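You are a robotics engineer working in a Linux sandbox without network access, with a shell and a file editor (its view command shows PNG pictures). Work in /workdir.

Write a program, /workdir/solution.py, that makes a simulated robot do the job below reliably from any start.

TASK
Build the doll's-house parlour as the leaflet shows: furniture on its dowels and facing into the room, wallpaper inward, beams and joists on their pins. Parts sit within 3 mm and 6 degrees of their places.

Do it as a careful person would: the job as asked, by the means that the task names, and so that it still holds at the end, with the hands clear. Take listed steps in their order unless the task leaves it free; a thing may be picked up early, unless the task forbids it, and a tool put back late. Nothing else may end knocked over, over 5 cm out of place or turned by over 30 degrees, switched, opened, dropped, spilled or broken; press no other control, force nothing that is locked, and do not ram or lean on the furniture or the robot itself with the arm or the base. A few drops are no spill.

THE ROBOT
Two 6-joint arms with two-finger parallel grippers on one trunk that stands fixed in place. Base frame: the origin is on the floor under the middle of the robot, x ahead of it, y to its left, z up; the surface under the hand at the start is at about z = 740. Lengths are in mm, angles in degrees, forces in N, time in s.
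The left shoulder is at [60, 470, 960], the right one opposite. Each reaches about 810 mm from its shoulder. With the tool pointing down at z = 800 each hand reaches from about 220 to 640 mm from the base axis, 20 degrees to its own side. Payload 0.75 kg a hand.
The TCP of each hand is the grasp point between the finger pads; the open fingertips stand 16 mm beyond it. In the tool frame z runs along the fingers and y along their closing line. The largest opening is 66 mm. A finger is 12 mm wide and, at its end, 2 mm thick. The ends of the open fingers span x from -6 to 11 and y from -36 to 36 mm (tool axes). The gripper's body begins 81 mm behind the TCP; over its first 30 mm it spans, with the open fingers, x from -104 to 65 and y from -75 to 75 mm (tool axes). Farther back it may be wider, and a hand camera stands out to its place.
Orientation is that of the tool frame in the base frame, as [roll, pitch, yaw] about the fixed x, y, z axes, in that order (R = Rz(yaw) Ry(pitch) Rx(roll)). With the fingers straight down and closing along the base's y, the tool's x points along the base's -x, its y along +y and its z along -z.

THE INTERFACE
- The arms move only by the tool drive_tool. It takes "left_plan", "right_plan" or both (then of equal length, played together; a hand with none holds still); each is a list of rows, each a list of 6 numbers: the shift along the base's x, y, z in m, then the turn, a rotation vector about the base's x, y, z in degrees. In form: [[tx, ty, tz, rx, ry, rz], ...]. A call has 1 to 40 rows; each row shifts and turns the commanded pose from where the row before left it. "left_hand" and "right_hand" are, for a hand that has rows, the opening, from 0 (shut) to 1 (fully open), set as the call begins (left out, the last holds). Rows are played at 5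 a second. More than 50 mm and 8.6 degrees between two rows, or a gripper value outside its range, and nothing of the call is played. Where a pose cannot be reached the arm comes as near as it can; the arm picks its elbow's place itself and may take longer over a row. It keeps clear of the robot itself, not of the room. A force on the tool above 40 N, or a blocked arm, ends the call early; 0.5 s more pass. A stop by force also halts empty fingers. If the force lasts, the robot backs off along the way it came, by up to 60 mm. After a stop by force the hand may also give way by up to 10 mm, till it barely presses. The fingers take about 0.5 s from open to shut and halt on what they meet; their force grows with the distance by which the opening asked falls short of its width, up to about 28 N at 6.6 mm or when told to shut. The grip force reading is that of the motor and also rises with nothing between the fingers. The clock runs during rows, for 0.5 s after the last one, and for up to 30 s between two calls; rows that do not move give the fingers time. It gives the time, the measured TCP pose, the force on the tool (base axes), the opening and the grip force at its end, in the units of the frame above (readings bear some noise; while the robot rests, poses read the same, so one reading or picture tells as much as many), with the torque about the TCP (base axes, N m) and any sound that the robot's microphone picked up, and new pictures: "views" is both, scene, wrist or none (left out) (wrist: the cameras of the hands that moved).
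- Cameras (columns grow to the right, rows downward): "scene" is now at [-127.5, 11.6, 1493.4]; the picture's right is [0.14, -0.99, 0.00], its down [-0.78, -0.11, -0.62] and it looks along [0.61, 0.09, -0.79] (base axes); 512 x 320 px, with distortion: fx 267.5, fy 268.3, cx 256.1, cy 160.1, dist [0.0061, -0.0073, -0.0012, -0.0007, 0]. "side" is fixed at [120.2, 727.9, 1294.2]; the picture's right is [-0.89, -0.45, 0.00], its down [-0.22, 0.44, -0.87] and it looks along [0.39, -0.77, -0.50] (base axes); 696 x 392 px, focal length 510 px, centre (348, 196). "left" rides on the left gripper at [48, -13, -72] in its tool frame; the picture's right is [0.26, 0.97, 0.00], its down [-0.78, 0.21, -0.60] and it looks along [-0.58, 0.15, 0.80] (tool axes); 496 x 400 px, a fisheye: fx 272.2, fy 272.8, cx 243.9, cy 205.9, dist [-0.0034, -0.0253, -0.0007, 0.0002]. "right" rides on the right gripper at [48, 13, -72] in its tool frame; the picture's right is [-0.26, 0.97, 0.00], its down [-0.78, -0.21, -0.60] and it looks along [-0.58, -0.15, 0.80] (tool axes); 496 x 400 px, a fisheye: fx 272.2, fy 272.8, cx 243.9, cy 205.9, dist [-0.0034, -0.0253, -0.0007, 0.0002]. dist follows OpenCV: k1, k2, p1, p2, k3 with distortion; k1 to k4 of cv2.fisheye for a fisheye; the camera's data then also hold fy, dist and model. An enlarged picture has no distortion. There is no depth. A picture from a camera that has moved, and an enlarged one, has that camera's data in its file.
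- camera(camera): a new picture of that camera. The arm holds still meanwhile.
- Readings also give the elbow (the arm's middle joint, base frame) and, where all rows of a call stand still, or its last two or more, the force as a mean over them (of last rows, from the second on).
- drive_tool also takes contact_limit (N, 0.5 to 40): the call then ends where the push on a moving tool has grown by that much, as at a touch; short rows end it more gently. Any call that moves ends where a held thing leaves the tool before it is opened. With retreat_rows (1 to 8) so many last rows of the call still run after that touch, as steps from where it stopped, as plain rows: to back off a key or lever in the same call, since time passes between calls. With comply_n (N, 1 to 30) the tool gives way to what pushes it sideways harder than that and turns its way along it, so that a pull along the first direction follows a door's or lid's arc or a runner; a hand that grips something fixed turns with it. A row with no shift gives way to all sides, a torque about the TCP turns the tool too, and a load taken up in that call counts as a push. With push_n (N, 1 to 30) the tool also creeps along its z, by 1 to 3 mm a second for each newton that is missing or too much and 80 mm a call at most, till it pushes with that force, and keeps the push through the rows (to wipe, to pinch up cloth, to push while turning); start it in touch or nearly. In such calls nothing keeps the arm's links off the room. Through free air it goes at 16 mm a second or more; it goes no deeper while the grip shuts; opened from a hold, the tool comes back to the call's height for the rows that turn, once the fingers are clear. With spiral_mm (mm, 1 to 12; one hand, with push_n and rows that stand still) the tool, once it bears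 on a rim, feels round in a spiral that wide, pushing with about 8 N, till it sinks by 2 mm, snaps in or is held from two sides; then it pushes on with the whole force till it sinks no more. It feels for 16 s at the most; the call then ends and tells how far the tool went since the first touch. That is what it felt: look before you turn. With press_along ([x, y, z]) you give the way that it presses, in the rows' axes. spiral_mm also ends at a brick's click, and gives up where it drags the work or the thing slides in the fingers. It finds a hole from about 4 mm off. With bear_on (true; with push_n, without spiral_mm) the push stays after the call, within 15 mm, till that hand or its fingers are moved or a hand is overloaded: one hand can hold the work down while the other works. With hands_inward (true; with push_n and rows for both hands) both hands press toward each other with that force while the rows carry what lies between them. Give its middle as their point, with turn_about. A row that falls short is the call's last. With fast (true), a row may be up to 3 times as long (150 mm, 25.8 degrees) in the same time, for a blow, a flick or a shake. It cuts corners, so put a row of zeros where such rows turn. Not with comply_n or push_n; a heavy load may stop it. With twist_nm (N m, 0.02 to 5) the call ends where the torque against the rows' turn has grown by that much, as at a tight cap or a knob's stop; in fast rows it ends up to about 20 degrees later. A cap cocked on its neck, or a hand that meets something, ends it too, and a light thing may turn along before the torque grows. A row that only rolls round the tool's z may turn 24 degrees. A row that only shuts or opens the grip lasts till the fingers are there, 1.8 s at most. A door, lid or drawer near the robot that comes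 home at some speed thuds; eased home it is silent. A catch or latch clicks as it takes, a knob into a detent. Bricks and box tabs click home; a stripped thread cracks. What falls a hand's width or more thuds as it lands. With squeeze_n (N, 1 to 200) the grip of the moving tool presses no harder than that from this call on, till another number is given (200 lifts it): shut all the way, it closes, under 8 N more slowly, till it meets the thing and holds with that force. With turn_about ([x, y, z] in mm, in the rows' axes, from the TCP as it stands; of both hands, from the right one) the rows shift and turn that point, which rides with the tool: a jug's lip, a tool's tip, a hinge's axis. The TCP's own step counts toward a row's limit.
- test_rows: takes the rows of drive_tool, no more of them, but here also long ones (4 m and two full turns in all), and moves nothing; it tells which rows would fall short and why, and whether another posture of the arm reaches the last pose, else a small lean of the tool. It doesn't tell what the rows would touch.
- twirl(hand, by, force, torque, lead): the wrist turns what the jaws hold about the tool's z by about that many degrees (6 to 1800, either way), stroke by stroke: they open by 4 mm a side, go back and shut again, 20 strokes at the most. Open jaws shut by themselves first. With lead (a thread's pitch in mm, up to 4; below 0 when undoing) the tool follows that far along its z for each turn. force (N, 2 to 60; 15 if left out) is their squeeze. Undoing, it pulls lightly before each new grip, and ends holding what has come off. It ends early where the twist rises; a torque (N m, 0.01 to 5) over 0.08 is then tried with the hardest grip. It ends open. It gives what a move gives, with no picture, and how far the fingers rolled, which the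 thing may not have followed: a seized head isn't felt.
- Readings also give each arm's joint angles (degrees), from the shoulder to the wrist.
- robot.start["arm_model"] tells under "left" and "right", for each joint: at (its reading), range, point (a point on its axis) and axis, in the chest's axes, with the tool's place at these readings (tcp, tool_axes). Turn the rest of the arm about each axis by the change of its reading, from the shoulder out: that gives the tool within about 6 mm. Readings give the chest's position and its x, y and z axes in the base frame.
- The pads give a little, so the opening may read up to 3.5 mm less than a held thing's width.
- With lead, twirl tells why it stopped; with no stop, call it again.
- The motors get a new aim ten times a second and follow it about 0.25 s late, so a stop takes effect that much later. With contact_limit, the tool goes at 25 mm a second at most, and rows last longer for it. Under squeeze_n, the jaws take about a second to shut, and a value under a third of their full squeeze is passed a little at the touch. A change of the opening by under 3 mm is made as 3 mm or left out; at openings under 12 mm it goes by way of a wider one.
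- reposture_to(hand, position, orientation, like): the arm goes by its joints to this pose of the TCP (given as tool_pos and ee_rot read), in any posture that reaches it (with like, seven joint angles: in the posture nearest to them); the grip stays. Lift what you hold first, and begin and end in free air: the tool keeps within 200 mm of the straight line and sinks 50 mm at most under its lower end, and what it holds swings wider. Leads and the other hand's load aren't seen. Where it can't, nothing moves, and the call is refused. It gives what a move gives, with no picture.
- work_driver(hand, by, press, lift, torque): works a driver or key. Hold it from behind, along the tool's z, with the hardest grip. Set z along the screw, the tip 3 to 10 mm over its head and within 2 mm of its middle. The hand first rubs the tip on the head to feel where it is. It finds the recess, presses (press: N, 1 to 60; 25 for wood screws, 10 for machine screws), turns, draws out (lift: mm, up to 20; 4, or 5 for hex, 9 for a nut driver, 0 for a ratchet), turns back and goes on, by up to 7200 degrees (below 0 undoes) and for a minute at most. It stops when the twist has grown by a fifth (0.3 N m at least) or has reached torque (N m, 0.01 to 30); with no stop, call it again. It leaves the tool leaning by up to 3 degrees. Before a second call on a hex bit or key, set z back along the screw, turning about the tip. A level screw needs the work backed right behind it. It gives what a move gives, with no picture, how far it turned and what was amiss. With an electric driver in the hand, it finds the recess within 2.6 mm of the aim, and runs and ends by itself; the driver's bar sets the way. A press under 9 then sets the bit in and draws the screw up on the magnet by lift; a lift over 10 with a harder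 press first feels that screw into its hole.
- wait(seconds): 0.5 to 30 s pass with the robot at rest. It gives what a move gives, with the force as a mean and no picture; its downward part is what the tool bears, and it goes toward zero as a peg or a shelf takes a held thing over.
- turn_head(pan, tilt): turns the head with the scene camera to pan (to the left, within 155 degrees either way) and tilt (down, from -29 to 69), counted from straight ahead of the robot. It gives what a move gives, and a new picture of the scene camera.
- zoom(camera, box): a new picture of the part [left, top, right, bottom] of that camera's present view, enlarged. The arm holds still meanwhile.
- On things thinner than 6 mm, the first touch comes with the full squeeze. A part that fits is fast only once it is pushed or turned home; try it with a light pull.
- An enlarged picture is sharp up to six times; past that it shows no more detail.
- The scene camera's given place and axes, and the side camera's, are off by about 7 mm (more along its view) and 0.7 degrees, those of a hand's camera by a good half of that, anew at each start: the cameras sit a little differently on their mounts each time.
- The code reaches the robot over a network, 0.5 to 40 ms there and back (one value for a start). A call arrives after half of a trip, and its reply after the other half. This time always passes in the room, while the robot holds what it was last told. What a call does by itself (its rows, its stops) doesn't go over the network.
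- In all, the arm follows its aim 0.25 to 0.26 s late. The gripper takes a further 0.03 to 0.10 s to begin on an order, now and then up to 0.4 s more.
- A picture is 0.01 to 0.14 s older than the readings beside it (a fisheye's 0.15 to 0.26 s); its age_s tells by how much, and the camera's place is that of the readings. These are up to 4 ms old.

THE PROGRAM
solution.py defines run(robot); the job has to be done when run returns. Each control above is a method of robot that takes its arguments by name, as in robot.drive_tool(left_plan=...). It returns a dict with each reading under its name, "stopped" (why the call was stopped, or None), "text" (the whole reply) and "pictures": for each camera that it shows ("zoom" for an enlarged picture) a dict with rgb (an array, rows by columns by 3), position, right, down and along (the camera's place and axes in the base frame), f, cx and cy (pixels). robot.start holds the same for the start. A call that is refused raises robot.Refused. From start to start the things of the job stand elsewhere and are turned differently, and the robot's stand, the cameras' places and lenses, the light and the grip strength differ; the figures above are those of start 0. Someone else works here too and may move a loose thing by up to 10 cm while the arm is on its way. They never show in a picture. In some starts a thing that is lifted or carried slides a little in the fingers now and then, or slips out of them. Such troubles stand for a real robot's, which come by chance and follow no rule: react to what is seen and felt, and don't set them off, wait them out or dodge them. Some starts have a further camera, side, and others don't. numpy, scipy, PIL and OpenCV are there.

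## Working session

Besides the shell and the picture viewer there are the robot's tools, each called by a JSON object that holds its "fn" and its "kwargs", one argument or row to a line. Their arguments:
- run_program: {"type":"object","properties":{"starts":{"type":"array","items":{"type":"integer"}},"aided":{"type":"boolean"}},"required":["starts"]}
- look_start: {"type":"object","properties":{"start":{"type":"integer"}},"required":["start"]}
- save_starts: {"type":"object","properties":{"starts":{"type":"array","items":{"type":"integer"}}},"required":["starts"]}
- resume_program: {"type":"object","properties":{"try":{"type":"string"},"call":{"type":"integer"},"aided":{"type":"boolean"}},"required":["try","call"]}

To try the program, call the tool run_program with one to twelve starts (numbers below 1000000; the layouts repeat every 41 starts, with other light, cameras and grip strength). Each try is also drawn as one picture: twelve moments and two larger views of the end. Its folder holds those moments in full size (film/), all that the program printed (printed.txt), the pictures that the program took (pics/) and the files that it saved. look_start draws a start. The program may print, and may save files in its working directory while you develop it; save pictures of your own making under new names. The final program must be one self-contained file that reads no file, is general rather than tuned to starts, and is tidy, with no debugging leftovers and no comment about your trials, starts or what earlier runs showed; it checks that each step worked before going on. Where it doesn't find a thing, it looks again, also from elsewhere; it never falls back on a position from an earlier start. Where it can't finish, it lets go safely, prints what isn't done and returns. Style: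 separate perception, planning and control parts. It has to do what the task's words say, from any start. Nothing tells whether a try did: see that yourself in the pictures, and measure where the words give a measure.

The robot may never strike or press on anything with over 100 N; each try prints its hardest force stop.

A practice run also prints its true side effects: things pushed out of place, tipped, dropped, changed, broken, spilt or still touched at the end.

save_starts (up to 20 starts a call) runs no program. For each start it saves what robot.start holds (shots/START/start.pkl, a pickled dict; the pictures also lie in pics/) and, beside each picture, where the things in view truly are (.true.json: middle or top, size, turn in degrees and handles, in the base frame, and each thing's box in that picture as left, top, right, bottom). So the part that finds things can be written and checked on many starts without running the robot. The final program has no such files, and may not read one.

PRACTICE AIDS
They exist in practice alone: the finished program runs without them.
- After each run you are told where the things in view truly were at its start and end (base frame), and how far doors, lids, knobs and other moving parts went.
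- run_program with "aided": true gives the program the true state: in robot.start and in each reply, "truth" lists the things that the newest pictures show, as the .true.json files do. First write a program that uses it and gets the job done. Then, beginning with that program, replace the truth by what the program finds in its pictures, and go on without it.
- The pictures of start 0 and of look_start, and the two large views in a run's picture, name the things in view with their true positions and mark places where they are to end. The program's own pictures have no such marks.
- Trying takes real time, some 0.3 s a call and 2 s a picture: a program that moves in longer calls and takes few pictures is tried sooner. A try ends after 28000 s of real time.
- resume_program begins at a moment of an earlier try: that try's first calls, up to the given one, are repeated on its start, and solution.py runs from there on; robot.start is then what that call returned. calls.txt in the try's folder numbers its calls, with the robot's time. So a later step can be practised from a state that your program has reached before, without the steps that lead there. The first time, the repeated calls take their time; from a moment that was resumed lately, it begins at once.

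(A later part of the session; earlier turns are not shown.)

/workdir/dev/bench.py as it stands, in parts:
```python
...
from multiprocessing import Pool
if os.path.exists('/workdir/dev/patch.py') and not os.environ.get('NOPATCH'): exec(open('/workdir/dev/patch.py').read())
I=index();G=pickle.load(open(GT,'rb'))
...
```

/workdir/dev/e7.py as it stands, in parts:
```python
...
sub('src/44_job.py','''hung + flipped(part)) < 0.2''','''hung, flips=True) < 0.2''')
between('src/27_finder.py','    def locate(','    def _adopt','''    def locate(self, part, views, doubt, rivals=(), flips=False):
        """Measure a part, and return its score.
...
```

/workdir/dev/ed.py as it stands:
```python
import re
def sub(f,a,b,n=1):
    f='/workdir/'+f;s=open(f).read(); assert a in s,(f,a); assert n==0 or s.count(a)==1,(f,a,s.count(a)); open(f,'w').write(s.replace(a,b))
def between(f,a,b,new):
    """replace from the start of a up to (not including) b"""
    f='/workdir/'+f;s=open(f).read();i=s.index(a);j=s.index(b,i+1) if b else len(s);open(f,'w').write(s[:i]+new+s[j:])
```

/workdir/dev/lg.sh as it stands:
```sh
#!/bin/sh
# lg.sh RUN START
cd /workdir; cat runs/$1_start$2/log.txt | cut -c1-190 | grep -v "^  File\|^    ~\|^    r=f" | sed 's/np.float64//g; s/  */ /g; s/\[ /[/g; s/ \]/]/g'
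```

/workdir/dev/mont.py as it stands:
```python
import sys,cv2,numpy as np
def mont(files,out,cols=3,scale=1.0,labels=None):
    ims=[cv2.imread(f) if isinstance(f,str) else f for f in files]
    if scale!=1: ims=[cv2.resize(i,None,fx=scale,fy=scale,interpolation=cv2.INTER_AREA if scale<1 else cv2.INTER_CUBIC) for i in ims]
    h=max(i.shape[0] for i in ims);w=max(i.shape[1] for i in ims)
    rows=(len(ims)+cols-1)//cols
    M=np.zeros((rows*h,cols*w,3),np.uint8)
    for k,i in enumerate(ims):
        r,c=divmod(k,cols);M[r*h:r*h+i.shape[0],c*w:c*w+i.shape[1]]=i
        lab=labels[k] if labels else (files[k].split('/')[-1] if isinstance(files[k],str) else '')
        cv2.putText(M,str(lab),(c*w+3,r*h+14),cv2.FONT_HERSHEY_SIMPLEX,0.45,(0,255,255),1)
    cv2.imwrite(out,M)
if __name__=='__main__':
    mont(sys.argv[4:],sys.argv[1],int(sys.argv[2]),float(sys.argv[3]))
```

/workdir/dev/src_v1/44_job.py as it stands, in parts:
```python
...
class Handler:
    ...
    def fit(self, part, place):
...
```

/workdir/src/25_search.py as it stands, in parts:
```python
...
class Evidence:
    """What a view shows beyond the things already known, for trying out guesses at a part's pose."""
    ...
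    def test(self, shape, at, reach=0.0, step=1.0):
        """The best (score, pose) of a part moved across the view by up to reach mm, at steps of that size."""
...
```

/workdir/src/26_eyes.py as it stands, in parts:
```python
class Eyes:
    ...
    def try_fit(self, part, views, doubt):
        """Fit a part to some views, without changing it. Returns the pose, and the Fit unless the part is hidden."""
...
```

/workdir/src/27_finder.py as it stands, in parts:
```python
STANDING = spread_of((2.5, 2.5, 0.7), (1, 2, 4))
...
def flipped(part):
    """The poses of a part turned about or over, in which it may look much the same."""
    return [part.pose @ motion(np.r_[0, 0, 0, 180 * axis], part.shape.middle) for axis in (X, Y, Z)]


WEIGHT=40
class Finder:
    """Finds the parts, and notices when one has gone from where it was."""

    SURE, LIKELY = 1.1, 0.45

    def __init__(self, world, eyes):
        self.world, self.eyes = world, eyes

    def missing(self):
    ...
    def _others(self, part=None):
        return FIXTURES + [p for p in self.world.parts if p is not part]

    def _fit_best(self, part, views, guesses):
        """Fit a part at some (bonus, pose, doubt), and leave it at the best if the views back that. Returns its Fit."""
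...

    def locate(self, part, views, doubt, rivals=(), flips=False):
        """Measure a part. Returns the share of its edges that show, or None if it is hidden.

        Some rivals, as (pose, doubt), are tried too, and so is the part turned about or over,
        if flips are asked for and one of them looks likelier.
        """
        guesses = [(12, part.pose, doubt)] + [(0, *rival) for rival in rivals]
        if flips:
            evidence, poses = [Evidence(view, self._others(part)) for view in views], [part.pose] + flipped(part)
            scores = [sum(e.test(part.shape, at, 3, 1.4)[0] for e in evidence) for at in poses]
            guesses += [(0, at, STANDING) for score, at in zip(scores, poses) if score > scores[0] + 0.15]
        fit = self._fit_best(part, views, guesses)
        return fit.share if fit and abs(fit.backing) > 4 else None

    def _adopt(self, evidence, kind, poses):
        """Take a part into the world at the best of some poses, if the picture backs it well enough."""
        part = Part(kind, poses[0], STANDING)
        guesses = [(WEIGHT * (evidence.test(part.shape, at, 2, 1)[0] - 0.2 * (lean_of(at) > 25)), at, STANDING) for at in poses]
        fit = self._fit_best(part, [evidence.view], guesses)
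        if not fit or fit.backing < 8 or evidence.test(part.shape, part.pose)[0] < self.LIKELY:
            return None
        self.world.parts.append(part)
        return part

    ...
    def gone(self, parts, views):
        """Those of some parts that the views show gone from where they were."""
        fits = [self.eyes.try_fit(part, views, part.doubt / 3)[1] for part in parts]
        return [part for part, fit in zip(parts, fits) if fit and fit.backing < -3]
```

```bash
cd /workdir; dev/lg.sh 027 49 | grep -v "^ rec\|look\|measure\|open\|^ score\|glide\|travel" | awk '/PART beam/{f=1} f' | cut -c1-130 | head -150; python3 dev/mont.py v/a.png 2 1 runs/027_start49/film/0[789]* runs/027_start49/film/1[01]*
```

```text
PART beam c570 cpu 254 wall 1410
 plan beam 7.8 ['r w18 at[25 0 8] tilt50 az90'] 3.8s
 plan beam 6.3 ['r w18 at[-3 0 8] tilt20 az86'] 2.5s
 plan beam 8.6 ['r w18 at[25 0 8] tilt40 az88'] 2.0s
 plan beam 6.3 ['r w18 at[-3 0 8] tilt20 az91'] 2.3s
 locate beam free 1.20 2 d [-0.32 0.15 0.51 0.55 -0.14 0.44]
 closed right 18.0 17.0 c579
 locate beam held 0.56 2 d [-0.22 0.59 0.38 0.81 1.19 0.6]
 plan beam 3.3 ['r w18 at[27 0 9] tilt50 az90'] 1.7s
 fit beam [65. 0. 128.] c581
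 locate beam held 0.31 2 d [0.43 0.01 -0.7 -1.14 -2.66 -0.99]
 locate beam held 0.30 2 d [-0.73 0.09 0.19 0.2 -1.54 0.7]
 locate beam held 0.62 3 d [-0.39 -0.62 0.34 -0.18 0.36 -0.17]
 locate beam held 0.74 3 d [-0.11 -0.43 0.2 0.04 0.46 -0.01]
 ENGAGE beam True [0. -2.44 5.07 -0.02 0.53 -0.26] e0 s0 l0 c596
 locate beam held 0.77 3 d [0.63 -0.17 0.2 -0.69 0.53 0.01]
 LOWER beam True [1.09 -0.05 -0.56 0.2 -0.02 -0.15] c601
 locate beam free 1.24 3 d [1.16 -0.17 -1.85 -0.54 -0.02 -0.35]
 FITTED beam [1.16 -0.17 -1.85] lean 0.5 t 1149 c606
PART beam c606 cpu 276 wall 1497
 plan beam 6.3 ['r w18 at[-3 0 8] tilt20 az86'] 2.1s
 locate beam free 1.15 2 d [-0.56 0.01 0.29 -0.18 0.49 -0.18]
 closed right 18.0 17.3 c617
 locate beam held 1.00 2 d [-0.33 -0.05 0.01 0.21 0.64 0.31]
 plan beam 2.8 ['r w18 at[-3 0 10] tilt20 az85'] 2.3s
 fit beam [-65. 0. 128.] c619
 locate beam held 0.84 2 d [-0.2 -0.18 -0.41 -0.1 0.3 0.05]
 locate beam held 1.17 3 d [-0.11 0.36 -0.21 -0.17 0.21 -0.1]
 locate beam held 1.17 3 d [0.12 0.1 0.21 -0.01 -0.46 -0.02]
 ENGAGE beam True [-1.11 -4. 1.76 -0.78 0.4 -0.09] e0 s0 l0 c631
 locate beam held 0.91 3 d [0.1 -0. -0.08 -0.21 -0.57 -0.48]
 LOWER beam True [1. 0.2 0.7 -0. -0.74 -0.36] c634
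 locate beam free 1.27 3 d [0.16 -0.15 0.34 -0.1 -0.05 -0.09]
 FITTED beam [0.16 -0.15 0.34] lean 0.1 t 1206 c639
PART joist c639 cpu 289 wall 1569
 plan joist 7.5 ['r w13 at[8 0 8] tilt50 az89'] 3.9s
 plan joist 6.9 ['r w13 at[-8 0 8] tilt30 az89'] 3.5s
 plan joist 7.6 ['r w13 at[8 0 8] tilt50 az90'] 3.5s
 plan joist 6.9 ['r w13 at[-8 0 8] tilt30 az89'] 3.4s
 locate joist free 1.45 2 d [-0.41 0.22 0.55 0.11 0.69 0.04]
 closed right 13.0 12.4 c648
 locate joist held 0.85 2 d [0.2 -0.17 -0.11 -0.41 -0.2 -0.33]
 plan joist 1.7 ['r w13 at[6 0 7] tilt50 az90'] 4.4s
 fit joist [0. 36. 137.5] c650
 locate joist held 0.18 2 d [-0.02 0.01 0.08 -0.02 -0.2 0.4]
 locate joist held 0.54 3 d [-0.44 0.1 -0.02 -0.17 0.07 0.19]
 locate joist held 0.66 3 d [0.11 0.05 -0.11 0.21 0.13 -0.11]
 CIRCLE (0.8, 3) from [-0.77 -2.38 -1.26] to [-1.92 -0.03 -3.25]
 ENGAGE joist True [-1.92 -0.03 4.15 -0.22 0.01 0.12] e0 s0 l0 c665
 locate joist held 0.70 3 d [0.25 -0.03 0.11 -0.43 -2.35 0.27]
 CIRCLE (0.8, 3) from [-0.59 1.89 2.] to [-1.58 1.84 1.8]
 locate joist held 0.73 3 d [0.84 -0.04 0.24 0.11 -3.03 0.66]
 CIRCLE (0.8, 3) from [-0.24 1.67 2.] to [-1.35 1.9 1.99]
 locate joist held 0.77 3 d [0.5 0.35 0.04 0.24 -3. 0.11]
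 CIRCLE (0.8, 3) from [-0.67 1.37 2.] to [-0.76 1.15 1.8]
 LOWER joist False [-0.76 1.15 3.8 0.08 -0.27 0.29] c677
 locate joist held 0.61 3 d [0.29 -0.16 0. 0.07 -2.73 -0.35]
 ENGAGE joist True [-1.36 0.24 3.67 -0.08 0.03 0.38] e0 s0 l0 c684
 locate joist held 0.72 3 d [0.46 -0.29 -0.04 -0.03 -2.38 -0.14]
 CIRCLE (0.8, 3) from [-1.12 -0.5 2.] to [-0.91 1.81 -0.61]
 locate joist held 0.71 3 d [-0.02 0.22 -0.51 -0.47 -1.75 0.05]
 CIRCLE (0.8, 3) from [-1.16 0.13 2.] to [-3.39 -0.63 2.37]
 locate joist held 0.80 3 d [0.13 -0.02 0.46 0.18 -1.67 -0.55]
 CIRCLE (0.8, 3) from [-1.77 -0.41 2.] to [-3. -1.33 6.51]
 LOWER joist False [-3. -1.33 7.29 0.67 -0.44 0.39] c696
 locate joist held 0.67 3 d [0.18 -0.22 1. 0.18 0.38 0.06]
 CIRCLE (0.8, 3) from [-1.37 -3.01 0.33] to [-2.65 -3.49 0.16]
 CIRCLE (3, 5.5) from [-2.65 -3.49 0.16] to [-2.13 -2.82 -0.2]
 ENGAGE joist False [-2.13 -2.82 7.2 0.57 -0.47 0.62] e0 s0 l0 c706
 locate joist held 0.75 3 d [0.45 -0.14 -0.03 -0.36 0.66 -0.39]
 CIRCLE (0.8, 3) from [-1.03 -1.74 1.21] to [-2.74 -0.46 -4.75]
 ENGAGE joist True [-2.74 -0.46 2.65 -0.2 0.2 0.25] e0 s0 l0 c715
 locate joist held 0.66 3 d [-0.49 0.19 0.58 -2.41 -0.65 -0.78]
 CIRCLE (0.8, 3) from [-0.34 2.52 2.] to [0.01 3.64 2.25]
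 locate joist held 0.77 3 d [0.58 -0.63 -0.09 -0.22 -2.77 0.55]
 CIRCLE (0.8, 3) from [-0.29 0.91 2.] to [-1.13 0.29 6.78]
 locate joist held 0.77 3 d [-0.32 0.39 0.33 -0.26 -0.58 -0.35]
 CIRCLE (0.8, 3) from [0.12 1.42 2.] to [-1.58 1.55 1.98]
 LOWER joist False [-1.58 1.55 3.77 0.29 -0.08 0.2] c727
 locate joist held 0.80 3 d [0.32 -0.66 -0.09 -0.66 -1.69 0.28]
 CIRCLE (0.8, 3) from [-2.16 -2.98 2.65] to [-1.68 -1.04 -4.63]
 ENGAGE joist True [-1.68 -1.04 2.77 0.29 -0.06 0.44] e0 s0 l0 c736
 locate joist held 0.83 3 d [-0.13 0.16 -0.92 1.21 -0.83 -0.88]
 LOWER joist False [-1.56 -1.09 18.71 1.63 -1.32 0.39] c741
 locate joist held 0.85 3 d [0.05 -0.2 0.11 -0.61 -1.08 0.25]
 CIRCLE (0.8, 3) from [-4.19 -6.05 -0.39] to [-3.7 -7.52 -1.14]
 CIRCLE (3, 5.5) from [-3.7 -7.52 -1.14] to [-4.45 -8.1 -1.17]
 ENGAGE joist False [-4.45 -8.1 6.23 -0.06 0.18 -0.14] e0 s0 l0 c751
PRINT Trying again: the joist does not go in
RECOVER c752
 plan joist 10.0 ['r w13 at[6 -1 9] tilt27 az8', 'l w13 at[-27 0 4] tilt50 az-0'] 3.3s
 locate joist held 1.16 3 d [-1.35 0.32 1.83 -0.87 3.01 0.53]
 closed left 13.0 12.0 c764
 locate joist held 1.26 3 d [0.06 0.07 0.21 0.41 0.72 0.18]
 plan joist 3.0 ['l w13 at[-27 0 4] tilt55 az-85'] 3.0s
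 fit joist [0. 36. 137.5] c769
 locate joist held 0.88 2 d [-0.2 -0.22 0.14 -0.85 0.19 -0.07]
 locate joist held 1.19 3 d [0.11 0.25 0. 0.94 0.14 -0.01]
 locate joist held 1.26 3 d [0.45 0.05 0.01 -0.09 -0.04 -0.02]
 ENGAGE joist True [-0.24 1.02 3.48 0.4 0.1 0.12] e0 s0 l0 c781
 locate joist held 1.24 3 d [-0.24 -0.16 0.82 0.31 -1.99 -0.15]
 CIRCLE (0.8, 3) from [0.92 -2.1 2.] to [1.54 -0.81 1.11]
 locate joist held 1.27 3 d [0.09 0.06 0.73 0.61 -1.89 0.01]
 CIRCLE (0.8, 3) from [1.81 -1.85 2.] to [1.14 -1.52 1.11]
 locate joist held 1.21 3 d [-0. 0.02 -0.14 0.09 1.08 0.09]
 LOWER joist True [1.01 -2.39 0.68 -0.49 -0.26 -0.33] c794
 locate joist free 1.52 3 d [0.38 -0.44 -0.24 1.18 0.75 0.11]
 FITTED joist [0.38 -0.44 -0.24] lean 1.4 t 1539 c799
PART joist c799 cpu 348 wall 2169
 plan joist 6.9 ['r w13 at[-8 0 8] tilt30 az89'] 3.6s
 locate joist free 1.80 2 d [-0.5 0.2 0.27 -0.01 1.22 -0.07]
 closed right 13.0 12.0 c809
 locate joist held 0.94 2 d [0.12 -0.16 1.14 0.67 -1.78 -0.59]
 plan joist 1.2 ['r w13 at[-8 0 6] tilt30 az94'] 3.4s
 fit joist [0. -36. 137.5] c811
 locate joist held 0.45 2 d [-0.78 -0.03 -0.33 -0.5 -0.15 0.25]
 locate joist held 1.04 3 d [0.98 0.06 -0.33 -0.32 -0. 0.08]
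 locate joist held 1.04 3 d [-0.03 -0.07 -0.03 -0.61 -0.05 -0.01]
 CIRCLE (0.8, 3) from [-1.14 0.3 1.57] to [-1.42 0.23 1.5]
 CIRCLE (3, 5.5) from [-1.42 0.23 1.5] to [-2.7 0.94 1.37]
 ENGAGE joist False [-2.7 0.94 8.77 0.09 -0.35 0.09] e0 s0 l0 c828
 locate joist held 1.04 3 d [-0.12 -0.1 0.22 0.35 0.64 0.26]
 ENGAGE joist True [-1.07 -1.61 4.51 -0.46 0.32 -0.4] e0 s0 l0 c836
 locate joist held 0.97 3 d [-0.26 0.03 -0.42 -0.17 0.51 -0.03]
 LOWER joist True [-0.25 -1.44 -0.87 -0.35 0.49 -0.26] c839
 locate joist free 1.55 3 d [-0.15 -0.47 -0.64 -0.69 0.42 -0.01]
 FITTED joist [-0.15 -0.47 -0.64] lean 0.8 t 1633 c844
PRINT [] c846 cpu 364 wall 2287
```

View /workdir/v/a.png

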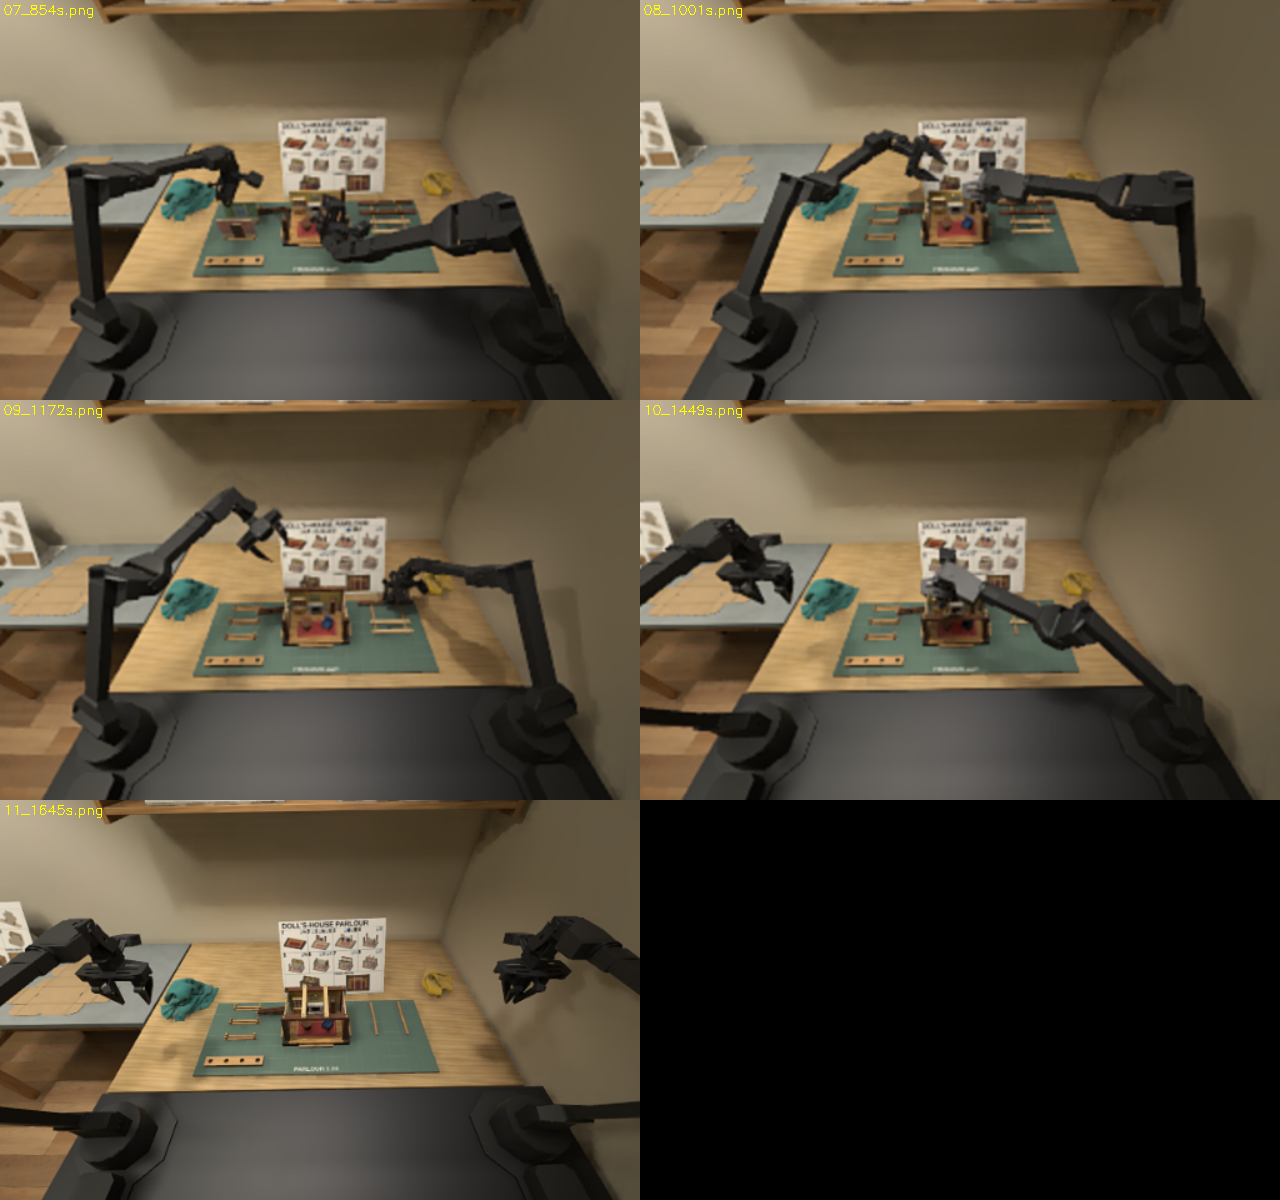

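```bash
cd /workdir; for s in 55 66; do echo "== $s"; dev/lg.sh 027 $s | grep "PART\|PRINT\|SLIDE\|SEARCH\|RECOVER\|FITTED\|False\|PARK" | cut -c1-140 | head -70; done
```

```text
== 55
 SEARCH table (array([-159.2, -71. , 16.5]), 'lean 0 yaw 1') c9
 SEARCH fireplace (array([-183.9, -170.2, 25.9]), 'lean 0 yaw 25') c10
 SEARCH clock (array([-92.2, -352. , 42.5]), 'lean 0 yaw -89') c11
 SEARCH armchair (array([-119.7, -441.8, 6.8]), 'lean 89 yaw 65') c12
 SEARCH dresser (array([-145.1, -276.9, 39.4]), 'lean 0 yaw 39') c13
PART fireplace c23 cpu 31 wall 101
 FITTED fireplace [0.02 -0.29 -0.37] lean 0.2 t 136 c70
PART dresser c70 cpu 48 wall 180
 FITTED dresser [-0.31 -0.33 0.07] lean 0.2 t 226 c120
PART clock c120 cpu 68 wall 282
 ENGAGE clock False [1.68 0.82 5.85 0.01 -0.39 0.32] e0 s0 l0 c153
 ENGAGE clock False [0.96 -0.42 6.24 0.01 -0.17 0.02] e0 s0 l0 c163
 ENGAGE clock False [1.11 0.17 5.8 0.02 -0.26 0.01] e0 s0 l0 c173
 FITTED clock [0.47 0.53 -0.3] lean 0.1 t 350 c189
PART table c189 cpu 84 wall 422
 FITTED table [-0.55 -0.11 -0.14] lean 0.6 t 408 c221
PART armchair c221 cpu 97 wall 482
 FITTED armchair [0.08 -0.02 -0.19] lean 0.4 t 464 c254
PART post c254 cpu 106 wall 537
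 FITTED post [-0.03 0.25 -0.27] lean 0.7 t 538 c294
PART post c294 cpu 122 wall 622
 SLIDE post tool axes [-2.28 -0.68 2.98 -3.21 -6.26 -1.62] down [0.94 -0. 0.33] c325
 SLIDE post tool axes [2.65 -0.35 -4.76 3.23 3.87 1.52] down [0.9 0. 0.43] c331
 ENGAGE post False [0.91 0.27 10.66 0.45 -0.23 -0.11] e0 s0 l0 c338
 ENGAGE post False [1.06 -2.73 9.56 0.02 -0.05 -0.39] e0 s0 l0 c346
 ENGAGE post False [0.5 0.4 9.94 -0.13 -0.2 -0.] e0 s0 l0 c355
 ENGAGE post False [1. -1.34 9.1 0.2 0.12 -0.11] e0 s0 l0 c363
 ENGAGE post False [0.66 -1.58 9.05 0.07 -0. -0.23] e0 s0 l0 c370
 ENGAGE post False [0.67 0.76 10.18 0.19 -0.21 -0.06] e0 s0 l0 c378
PRINT Trying again: the post does not go in
RECOVER c379
 SLIDE post tool axes [10.9 0.01 0.42 -1.23 0.15 0.63] down [0.94 -0.03 0.35] c386
 SLIDE post tool axes [-3.91 0.1 7.68 0.03 -0.9 0.32] down [0.94 -0.01 0.35] c388
 SLIDE post tool axes [9.99 -0.13 5.37 -0.03 5.3 0.9] down [0.93 -0. 0.37] c394
PRINT Trying again: the post does not show in the right hand
RECOVER c404
PRINT Trying again: the post does not show in the right hand
RECOVER c415
PRINT Trying again: the post does not show in the right hand
RECOVER c429
PRINT Trying again: the post does not sit right
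RECOVER c454
PRINT Trying again: the post is not where it was
RECOVER c465
 SEARCH post None c474
 SEARCH post (array([157.5, -48.5, -1.5]), 'lean 90 yaw -175') c475
 SLIDE post tool axes [-3.65 -0.4 2.78 1.51 0.44 -2.66] down [-0.77 0. 0.64] c486
 SLIDE post tool axes [3.25 0.7 -2.87 -0.82 -1.07 1.37] down [-0.65 -0.31 0.7] c490
 ENGAGE post False [2.02 0.46 10.11 0.01 -0.35 -0.11] e0 s0 l0 c514
 FITTED post [0.55 0.25 -0.15] lean 0.4 t 1004 c531
PART post c531 cpu 203 wall 1156
 FITTED post [-0.51 0.3 0.13] lean 0.5 t 1060 c565
PART post c565 cpu 217 wall 1265
PRINT Trying again: no way to bring a post to its place
RECOVER c568
 SEARCH clock None c579
 SEARCH clock None c580
 SEARCH clock None c581
 SEARCH clock None c582
 SEARCH clock None c583
 SEARCH clock None c584
 SEARCH clock None c585
 SEARCH clock None c587
 SEARCH clock None c588
 SEARCH clock None c589
 SEARCH clock None c590
 SEARCH clock None c591
 SEARCH clock (array([48.2, -53.5, 77.8]), 'lean 95 yaw -106') c592
PRINT Trying again: no way to bring a post to its place
RECOVER c593
== 66
 SEARCH table (array([-125. , -186.1, 16.5]), 'lean 0 yaw 6') c9
 SEARCH fireplace (array([-143.2, -20.1, 25.9]), 'lean 1 yaw -111') c10
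 SEARCH clock (array([-92.2, -352. , 42.5]), 'lean 0 yaw -89') c11
 SEARCH armchair (array([-61.7, -414.3, 17.4]), 'lean 19 yaw 39') c12
 SEARCH dresser (array([-178.3, -457. , -1.2]), 'lean 90 yaw 174') c13
PART fireplace c23 cpu 64 wall 160
 FITTED fireplace [-0.26 -0. -0.48] lean 0.1 t 151 c57
PART dresser c57 cpu 76 wall 221
 SLIDE dresser tool axes [1.94 -0.05 -3.75 0.11 -13.12 -0.22] down [0.98 -0. 0.17] c73
 SLIDE dresser tool axes [-1.07 -0.13 6.66 0.31 16.47 0.37] down [0.92 -0.01 0.4] c75
 SLIDE dresser tool axes [1.14 -0.21 0.24 -0.29 -15.5 -0.58] down [0.99 -0. 0.12] c78
PRINT Trying again: the dresser has shifted in the fingers
RECOVER c78
 SEARCH clock None c87
 SEARCH armchair None c87
 SEARCH clock None c88
 SEARCH armchair None c88
 SEARCH clock None c89
 SEARCH armchair None c89
 SEARCH clock None c90
 SEARCH armchair None c90
 SEARCH clock None c91
 SEARCH armchair None c91
 SLIDE dresser tool axes [0.1 0.07 -0.9 -0.58 12.85 0.32] down [0.92 -0.01 0.38] c99
 FITTED dresser [-0.21 -0.41 -0.39] lean 0.7 t 336 c111
PART clock c111 cpu 180 wall 453
PRINT Trying again: no clock was found
RECOVER c113
 SEARCH clock (array([-92.2, -352.1, 42.4]), 'lean 0 yaw -89') c124
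 SEARCH armchair (array([-57.8, -416.5, 17.2]), 'lean 15 yaw 51') c125
 FITTED clock [0.12 -0.35 -0.57] lean 0.2 t 428 c160
PART table c160 cpu 219 wall 563
 FITTED table [-0.2 -0.01 -0.16] lean 0.2 t 486 c195
PART armchair c195 cpu 232 wall 623
 FITTED armchair [0.3 -0.34 0.09] lean 0.7 t 536 c227
PART post c227 cpu 242 wall 678
PRINT Trying again: the post lies otherwise than was thought
RECOVER c233
 SLIDE post tool axes [-2.14 0.81 0.7 2.51 -26.13 2.45] down [0.95 -0.01 0.32] c252
 SLIDE post tool axes [3.67 0.97 -5.1 -0.83 28.91 -2.98] down [-0.41 0.9 0.16] c258
PRINT Trying again: the post lies otherwise than was thought
RECOVER c258
 SLIDE post tool axes [-0.55 -0.61 -2.6 -2.34 -21.39 1.32] down [0.96 -0.02 0.28] c267
PRINT Trying again: the post has shifted in the fingers
RECOVER c267
 SLIDE post tool axes [4.72 -1.09 -1.61 0.85 18.1 -0.99] down [-0.35 0.92 0.16] c276
PRINT Trying again: the post lies otherwise than was thought
RECOVER c276
 ENGAGE post False [-1.16 2.71 10.57 0.77 -0.45 -1.21] e0 s0 l0 c300
 ENGAGE post False [1.23 3.09 9.45 0.4 -0.45 -0.61] e0 s0 l0 c310
PRINT Trying again: the left arm fell short
RECOVER c319
 SLIDE post tool axes [-2.44 -0.34 -1.57 -2.18 -13.61 -3.12] down [-0.32 0.87 0.37] c330
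PRINT Trying again: the post lies otherwise than was thought
RECOVER c330
 SLIDE post tool axes [-0.36 0.12 3.37 3.11 -1.22 1.11] down [0.94 0. 0.35] c369
 SLIDE post tool axes [-0.57 0.98 1. 1.78 -27.42 2.12] down [0.93 -0. 0.37] c371
PRINT Trying again: the post has shifted in the fingers
PRINT Stopped: the post has shifted in the fingers
PRINT ['post', 'post', 'post', 'post', 'long wall', 'window wall', 'door wall', 'beam', 'beam', 'joist', 'joist'] c378 cpu 297 wall 1017
```

```bash
cd /workdir; cat > /tmp/e.py <<'EOF'
import sys; sys.path.insert(0,'/workdir/dev')
from ed import *
sub('src/27_finder.py','WEIGHT=40\n','')
sub('src/27_finder.py','(WEIGHT * (evid','(40 * (evid')
between('src/27_finder.py','    def locate(','    def _adopt','''    def locate(self, part, views, doubt, rivals=(), flips=False):
        """Measure a part. Returns a Sighting.

        Some rivals, as (pose, doubt), are tried too, and so is the part turned about or over,
        if flips are asked for and one of them looks likelier.
        """
        guesses = [(12, part.pose, doubt)] + [(0, *rival) for rival in rivals]
        if flips:
            evidence, poses = [Evidence(view, self._others(part)) for view in views], [part.pose] + flipped(part)
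            scores = [sum(e.test(part.shape, at, 3, 1.4)[0] for e in evidence) for at in poses]
            guesses += [(0, at, STANDING) for score, at in zip(scores, poses) if score > scores[0] + 0.15]
        return Sighting(self._fit_best(part, views, guesses))

''')
sub('src/27_finder.py','class Finder:','''class Sighting:
    """What a Fit says of a part: that it shows clearly, or is absent, or (hidden, or faint) neither."""

    def __init__(self, fit):
        self.clear = fit is not None and fit.backing > 4 and fit.share > 0.55
        self.absent = fit is not None and (fit.backing < -3 or fit.backing > 4 and fit.share < 0.4)


class Finder:''')
between('src/27_finder.py','        fits = [self.eyes.try_fit(part, views, part.doubt / 3)',None,'''        fits = [self.eyes.try_fit(part, views, part.doubt / 3)[1] for part in parts]
        return [part for part, fit in zip(parts, fits) if fit and fit.backing < -3]
''')
EOF
python3 /tmp/e.py; cat dev/bench.py dev/b8.py | head -90
```

```text
# bench.py TAG [kinds...] : perturb the true poses and run locate
from gt import *
from multiprocessing import Pool
if os.path.exists('/workdir/dev/patch.py') and not os.environ.get('NOPATCH'): exec(open('/workdir/dev/patch.py').read())
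I=index();G=pickle.load(open(GT,'rb'))
def setup(f,mode):
    e=I[f];d,B,p,views=rec(e['run'],e['start'],e['n']);true=G[f]['pose'];rng=np.random.default_rng(e['n']*7+e['start']+mode)
    if p.holder:
        tool=B.world.tool(p.holder);pad=apply(tool,PAD);A=tool[:3,:3]
        tw=np.r_[A@(rng.normal(size=3)*(0.8,0.4,0.8)),A@(rng.normal(size=3)*(0.7,1.2,0.7))]
        if mode==1:
            dn=-Z+A[:,1]*A[2,1];k=rng.integers(3)
            tw+=-np.r_[dn*rng.uniform(3,9)*(k!=1),A[:,1]*rng.uniform(5,18)*rng.choice([-1,1])*(k!=0)]
        p.pose=motion(tw,pad)@true;B.world.attach(p,p.holder)
    else:
        p.pose=motion(rng.normal(size=6)*(1.3,1.3,0.4,0.5,0.5,2)*(1+mode*0.7),apply(true,p.shape.middle))@true
    return d,B,p,views,true
def run_one(d,B,p,views):
    if 'bench_locate' in globals(): return bench_locate(d,B,p,views)
    if p.holder:
        tool=B.world.tool(p.holder);slide=2
        rivals=[motion(np.r_[back*tool[:3,2]-drop*Z,angle*tool[:3,1]],apply(tool,PAD))@p.pose for angle in (0,-8,8,-17,17,-28,28) for back,drop in ((0,0),(6,0),(0,5),(0,10))][1:]
        return B.finder.locate(p,views,B.handler._in_fingers(p.holder,slide,p.middle),rivals)
    return B.finder.locate(p,views,STANDING,flips=True)
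def one(a):
    f,mode=a;d,B,p,views,true=setup(f,mode);e0=difference(p.name,p.pose,true);t=time.time();s=run_one(d,B,p,views)
    return dict(f=f,mode=mode,kind=p.name,held=bool(p.holder),nv=len(views),e0=e0,err=difference(p.name,p.pose,true),score=s,pose=p.pose,t=time.time()-t)
def report(R):
    def line(x):
        e=np.array([r['err'] for r in x]);return 'n%3d med %.1f p75 %.1f p90 %.1f >3:%2d >6:%2d'%(len(x),*np.percentile(e,[50,75,90]),(e>3).sum(),(e>6).sum()) if len(x) else ''
    for kind in SHAPES:
        x=[r for r in R if r['kind']==kind]
        if x: print('%-11s'%kind,' | '.join(line([r for r in x if r['mode']==m]) for m in (0,1)))
    for name,sel in (('free',lambda r:not r['held']),('held2',lambda r:r['held'] and r['nv']<3),('held3',lambda r:r['held'] and r['nv']>2)):
        print('%-11s'%name,' | '.join(line([r for r in R if sel(r) and r['mode']==m]) for m in (0,1)))
    print('time',np.mean([r['t'] for r in R]))
if __name__=='__main__':
    kinds=sys.argv[2:];fs=[f for f,e in I.items() if G.get(f) and G[f]['share'] and (not kinds or any(k in e['kind'] for k in kinds))]
    fs=fs[::int(os.environ.get('STEP',2))]
    with Pool(2) as P: R=P.map(one,[(f,m) for f in fs for m in (0,1)],4)
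    pickle.dump(R,open('/workdir/dev/bench_%s.pkl'%sys.argv[1],'wb'));report(R)
# presence: scores at the true pose and at displaced ones
from bench import *
import lib
def pres(f):
    e=I[f];d,B,p,views=rec(e['run'],e['start'],e['n']);true=G[f]['pose'];rng=np.random.default_rng(e['n']);out=[]
    for v in views:
        ev=Evidence(v,B.finder._others(p))
        for k in range(3):
            a=rng.uniform(0,360);by=turn(a*Z)[0]*(rng.uniform(25,60) if k else 1)
            if k and difference(p.name,true,shifted(true,by))>0 and p.name in('beam','joist')+WALLS: by=true[:3,1]*np.linalg.norm(by)*rng.choice([-1,1])
            p.pose=shifted(true,by)
            if not v.inside(v.project(p.middle)): continue
            o=B.eyes._outline(v,p);s=[]
            for mode in (0,1):
                lib.MODE=mode;s.append(ev.test(p.shape,p.pose,2.5,1.2,.15)[0])
            fit=B.eyes.measure(p,[v],spread_of(1,1)) if 0 else align(lambda:[B.eyes._outline(v,p)],lambda M:setattr(p,'pose',M@p.pose),p.middle,spread_of(1,1))
            out.append((k>0,v.fisheye,bool(p.holder),list(SHAPES).index(p.name),len(o),*s,fit.backing if fit else 0,fit.share if fit else 0,o.trust.sum(),e['start'],e['n']))
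    return out
if __name__=='__main__':
    fs=[f for f,e in I.items() if G.get(f) and G[f]['share']];fs=[f for k,f in enumerate(fs) if not I[f]['held'] or k%4==0]
    with Pool(2) as P: R=np.array(sum(P.map(pres,fs,4),[]),float)
    np.save('b8.npy',R)
    for name,m in (('head',R[:,1]==0),('wrist',R[:,1]==1)):
        m=m&(R[:,4]>40)
        for j,n in ((5,'old'),(6,'new'),(7,'backing'),(8,'share')):
            print(name,n,'there',np.percentile(R[m&(R[:,0]==0),j],[0,1,5,25,50]),'gone',np.percentile(R[m&(R[:,0]==1),j],[50,75,90,95,99]))
```

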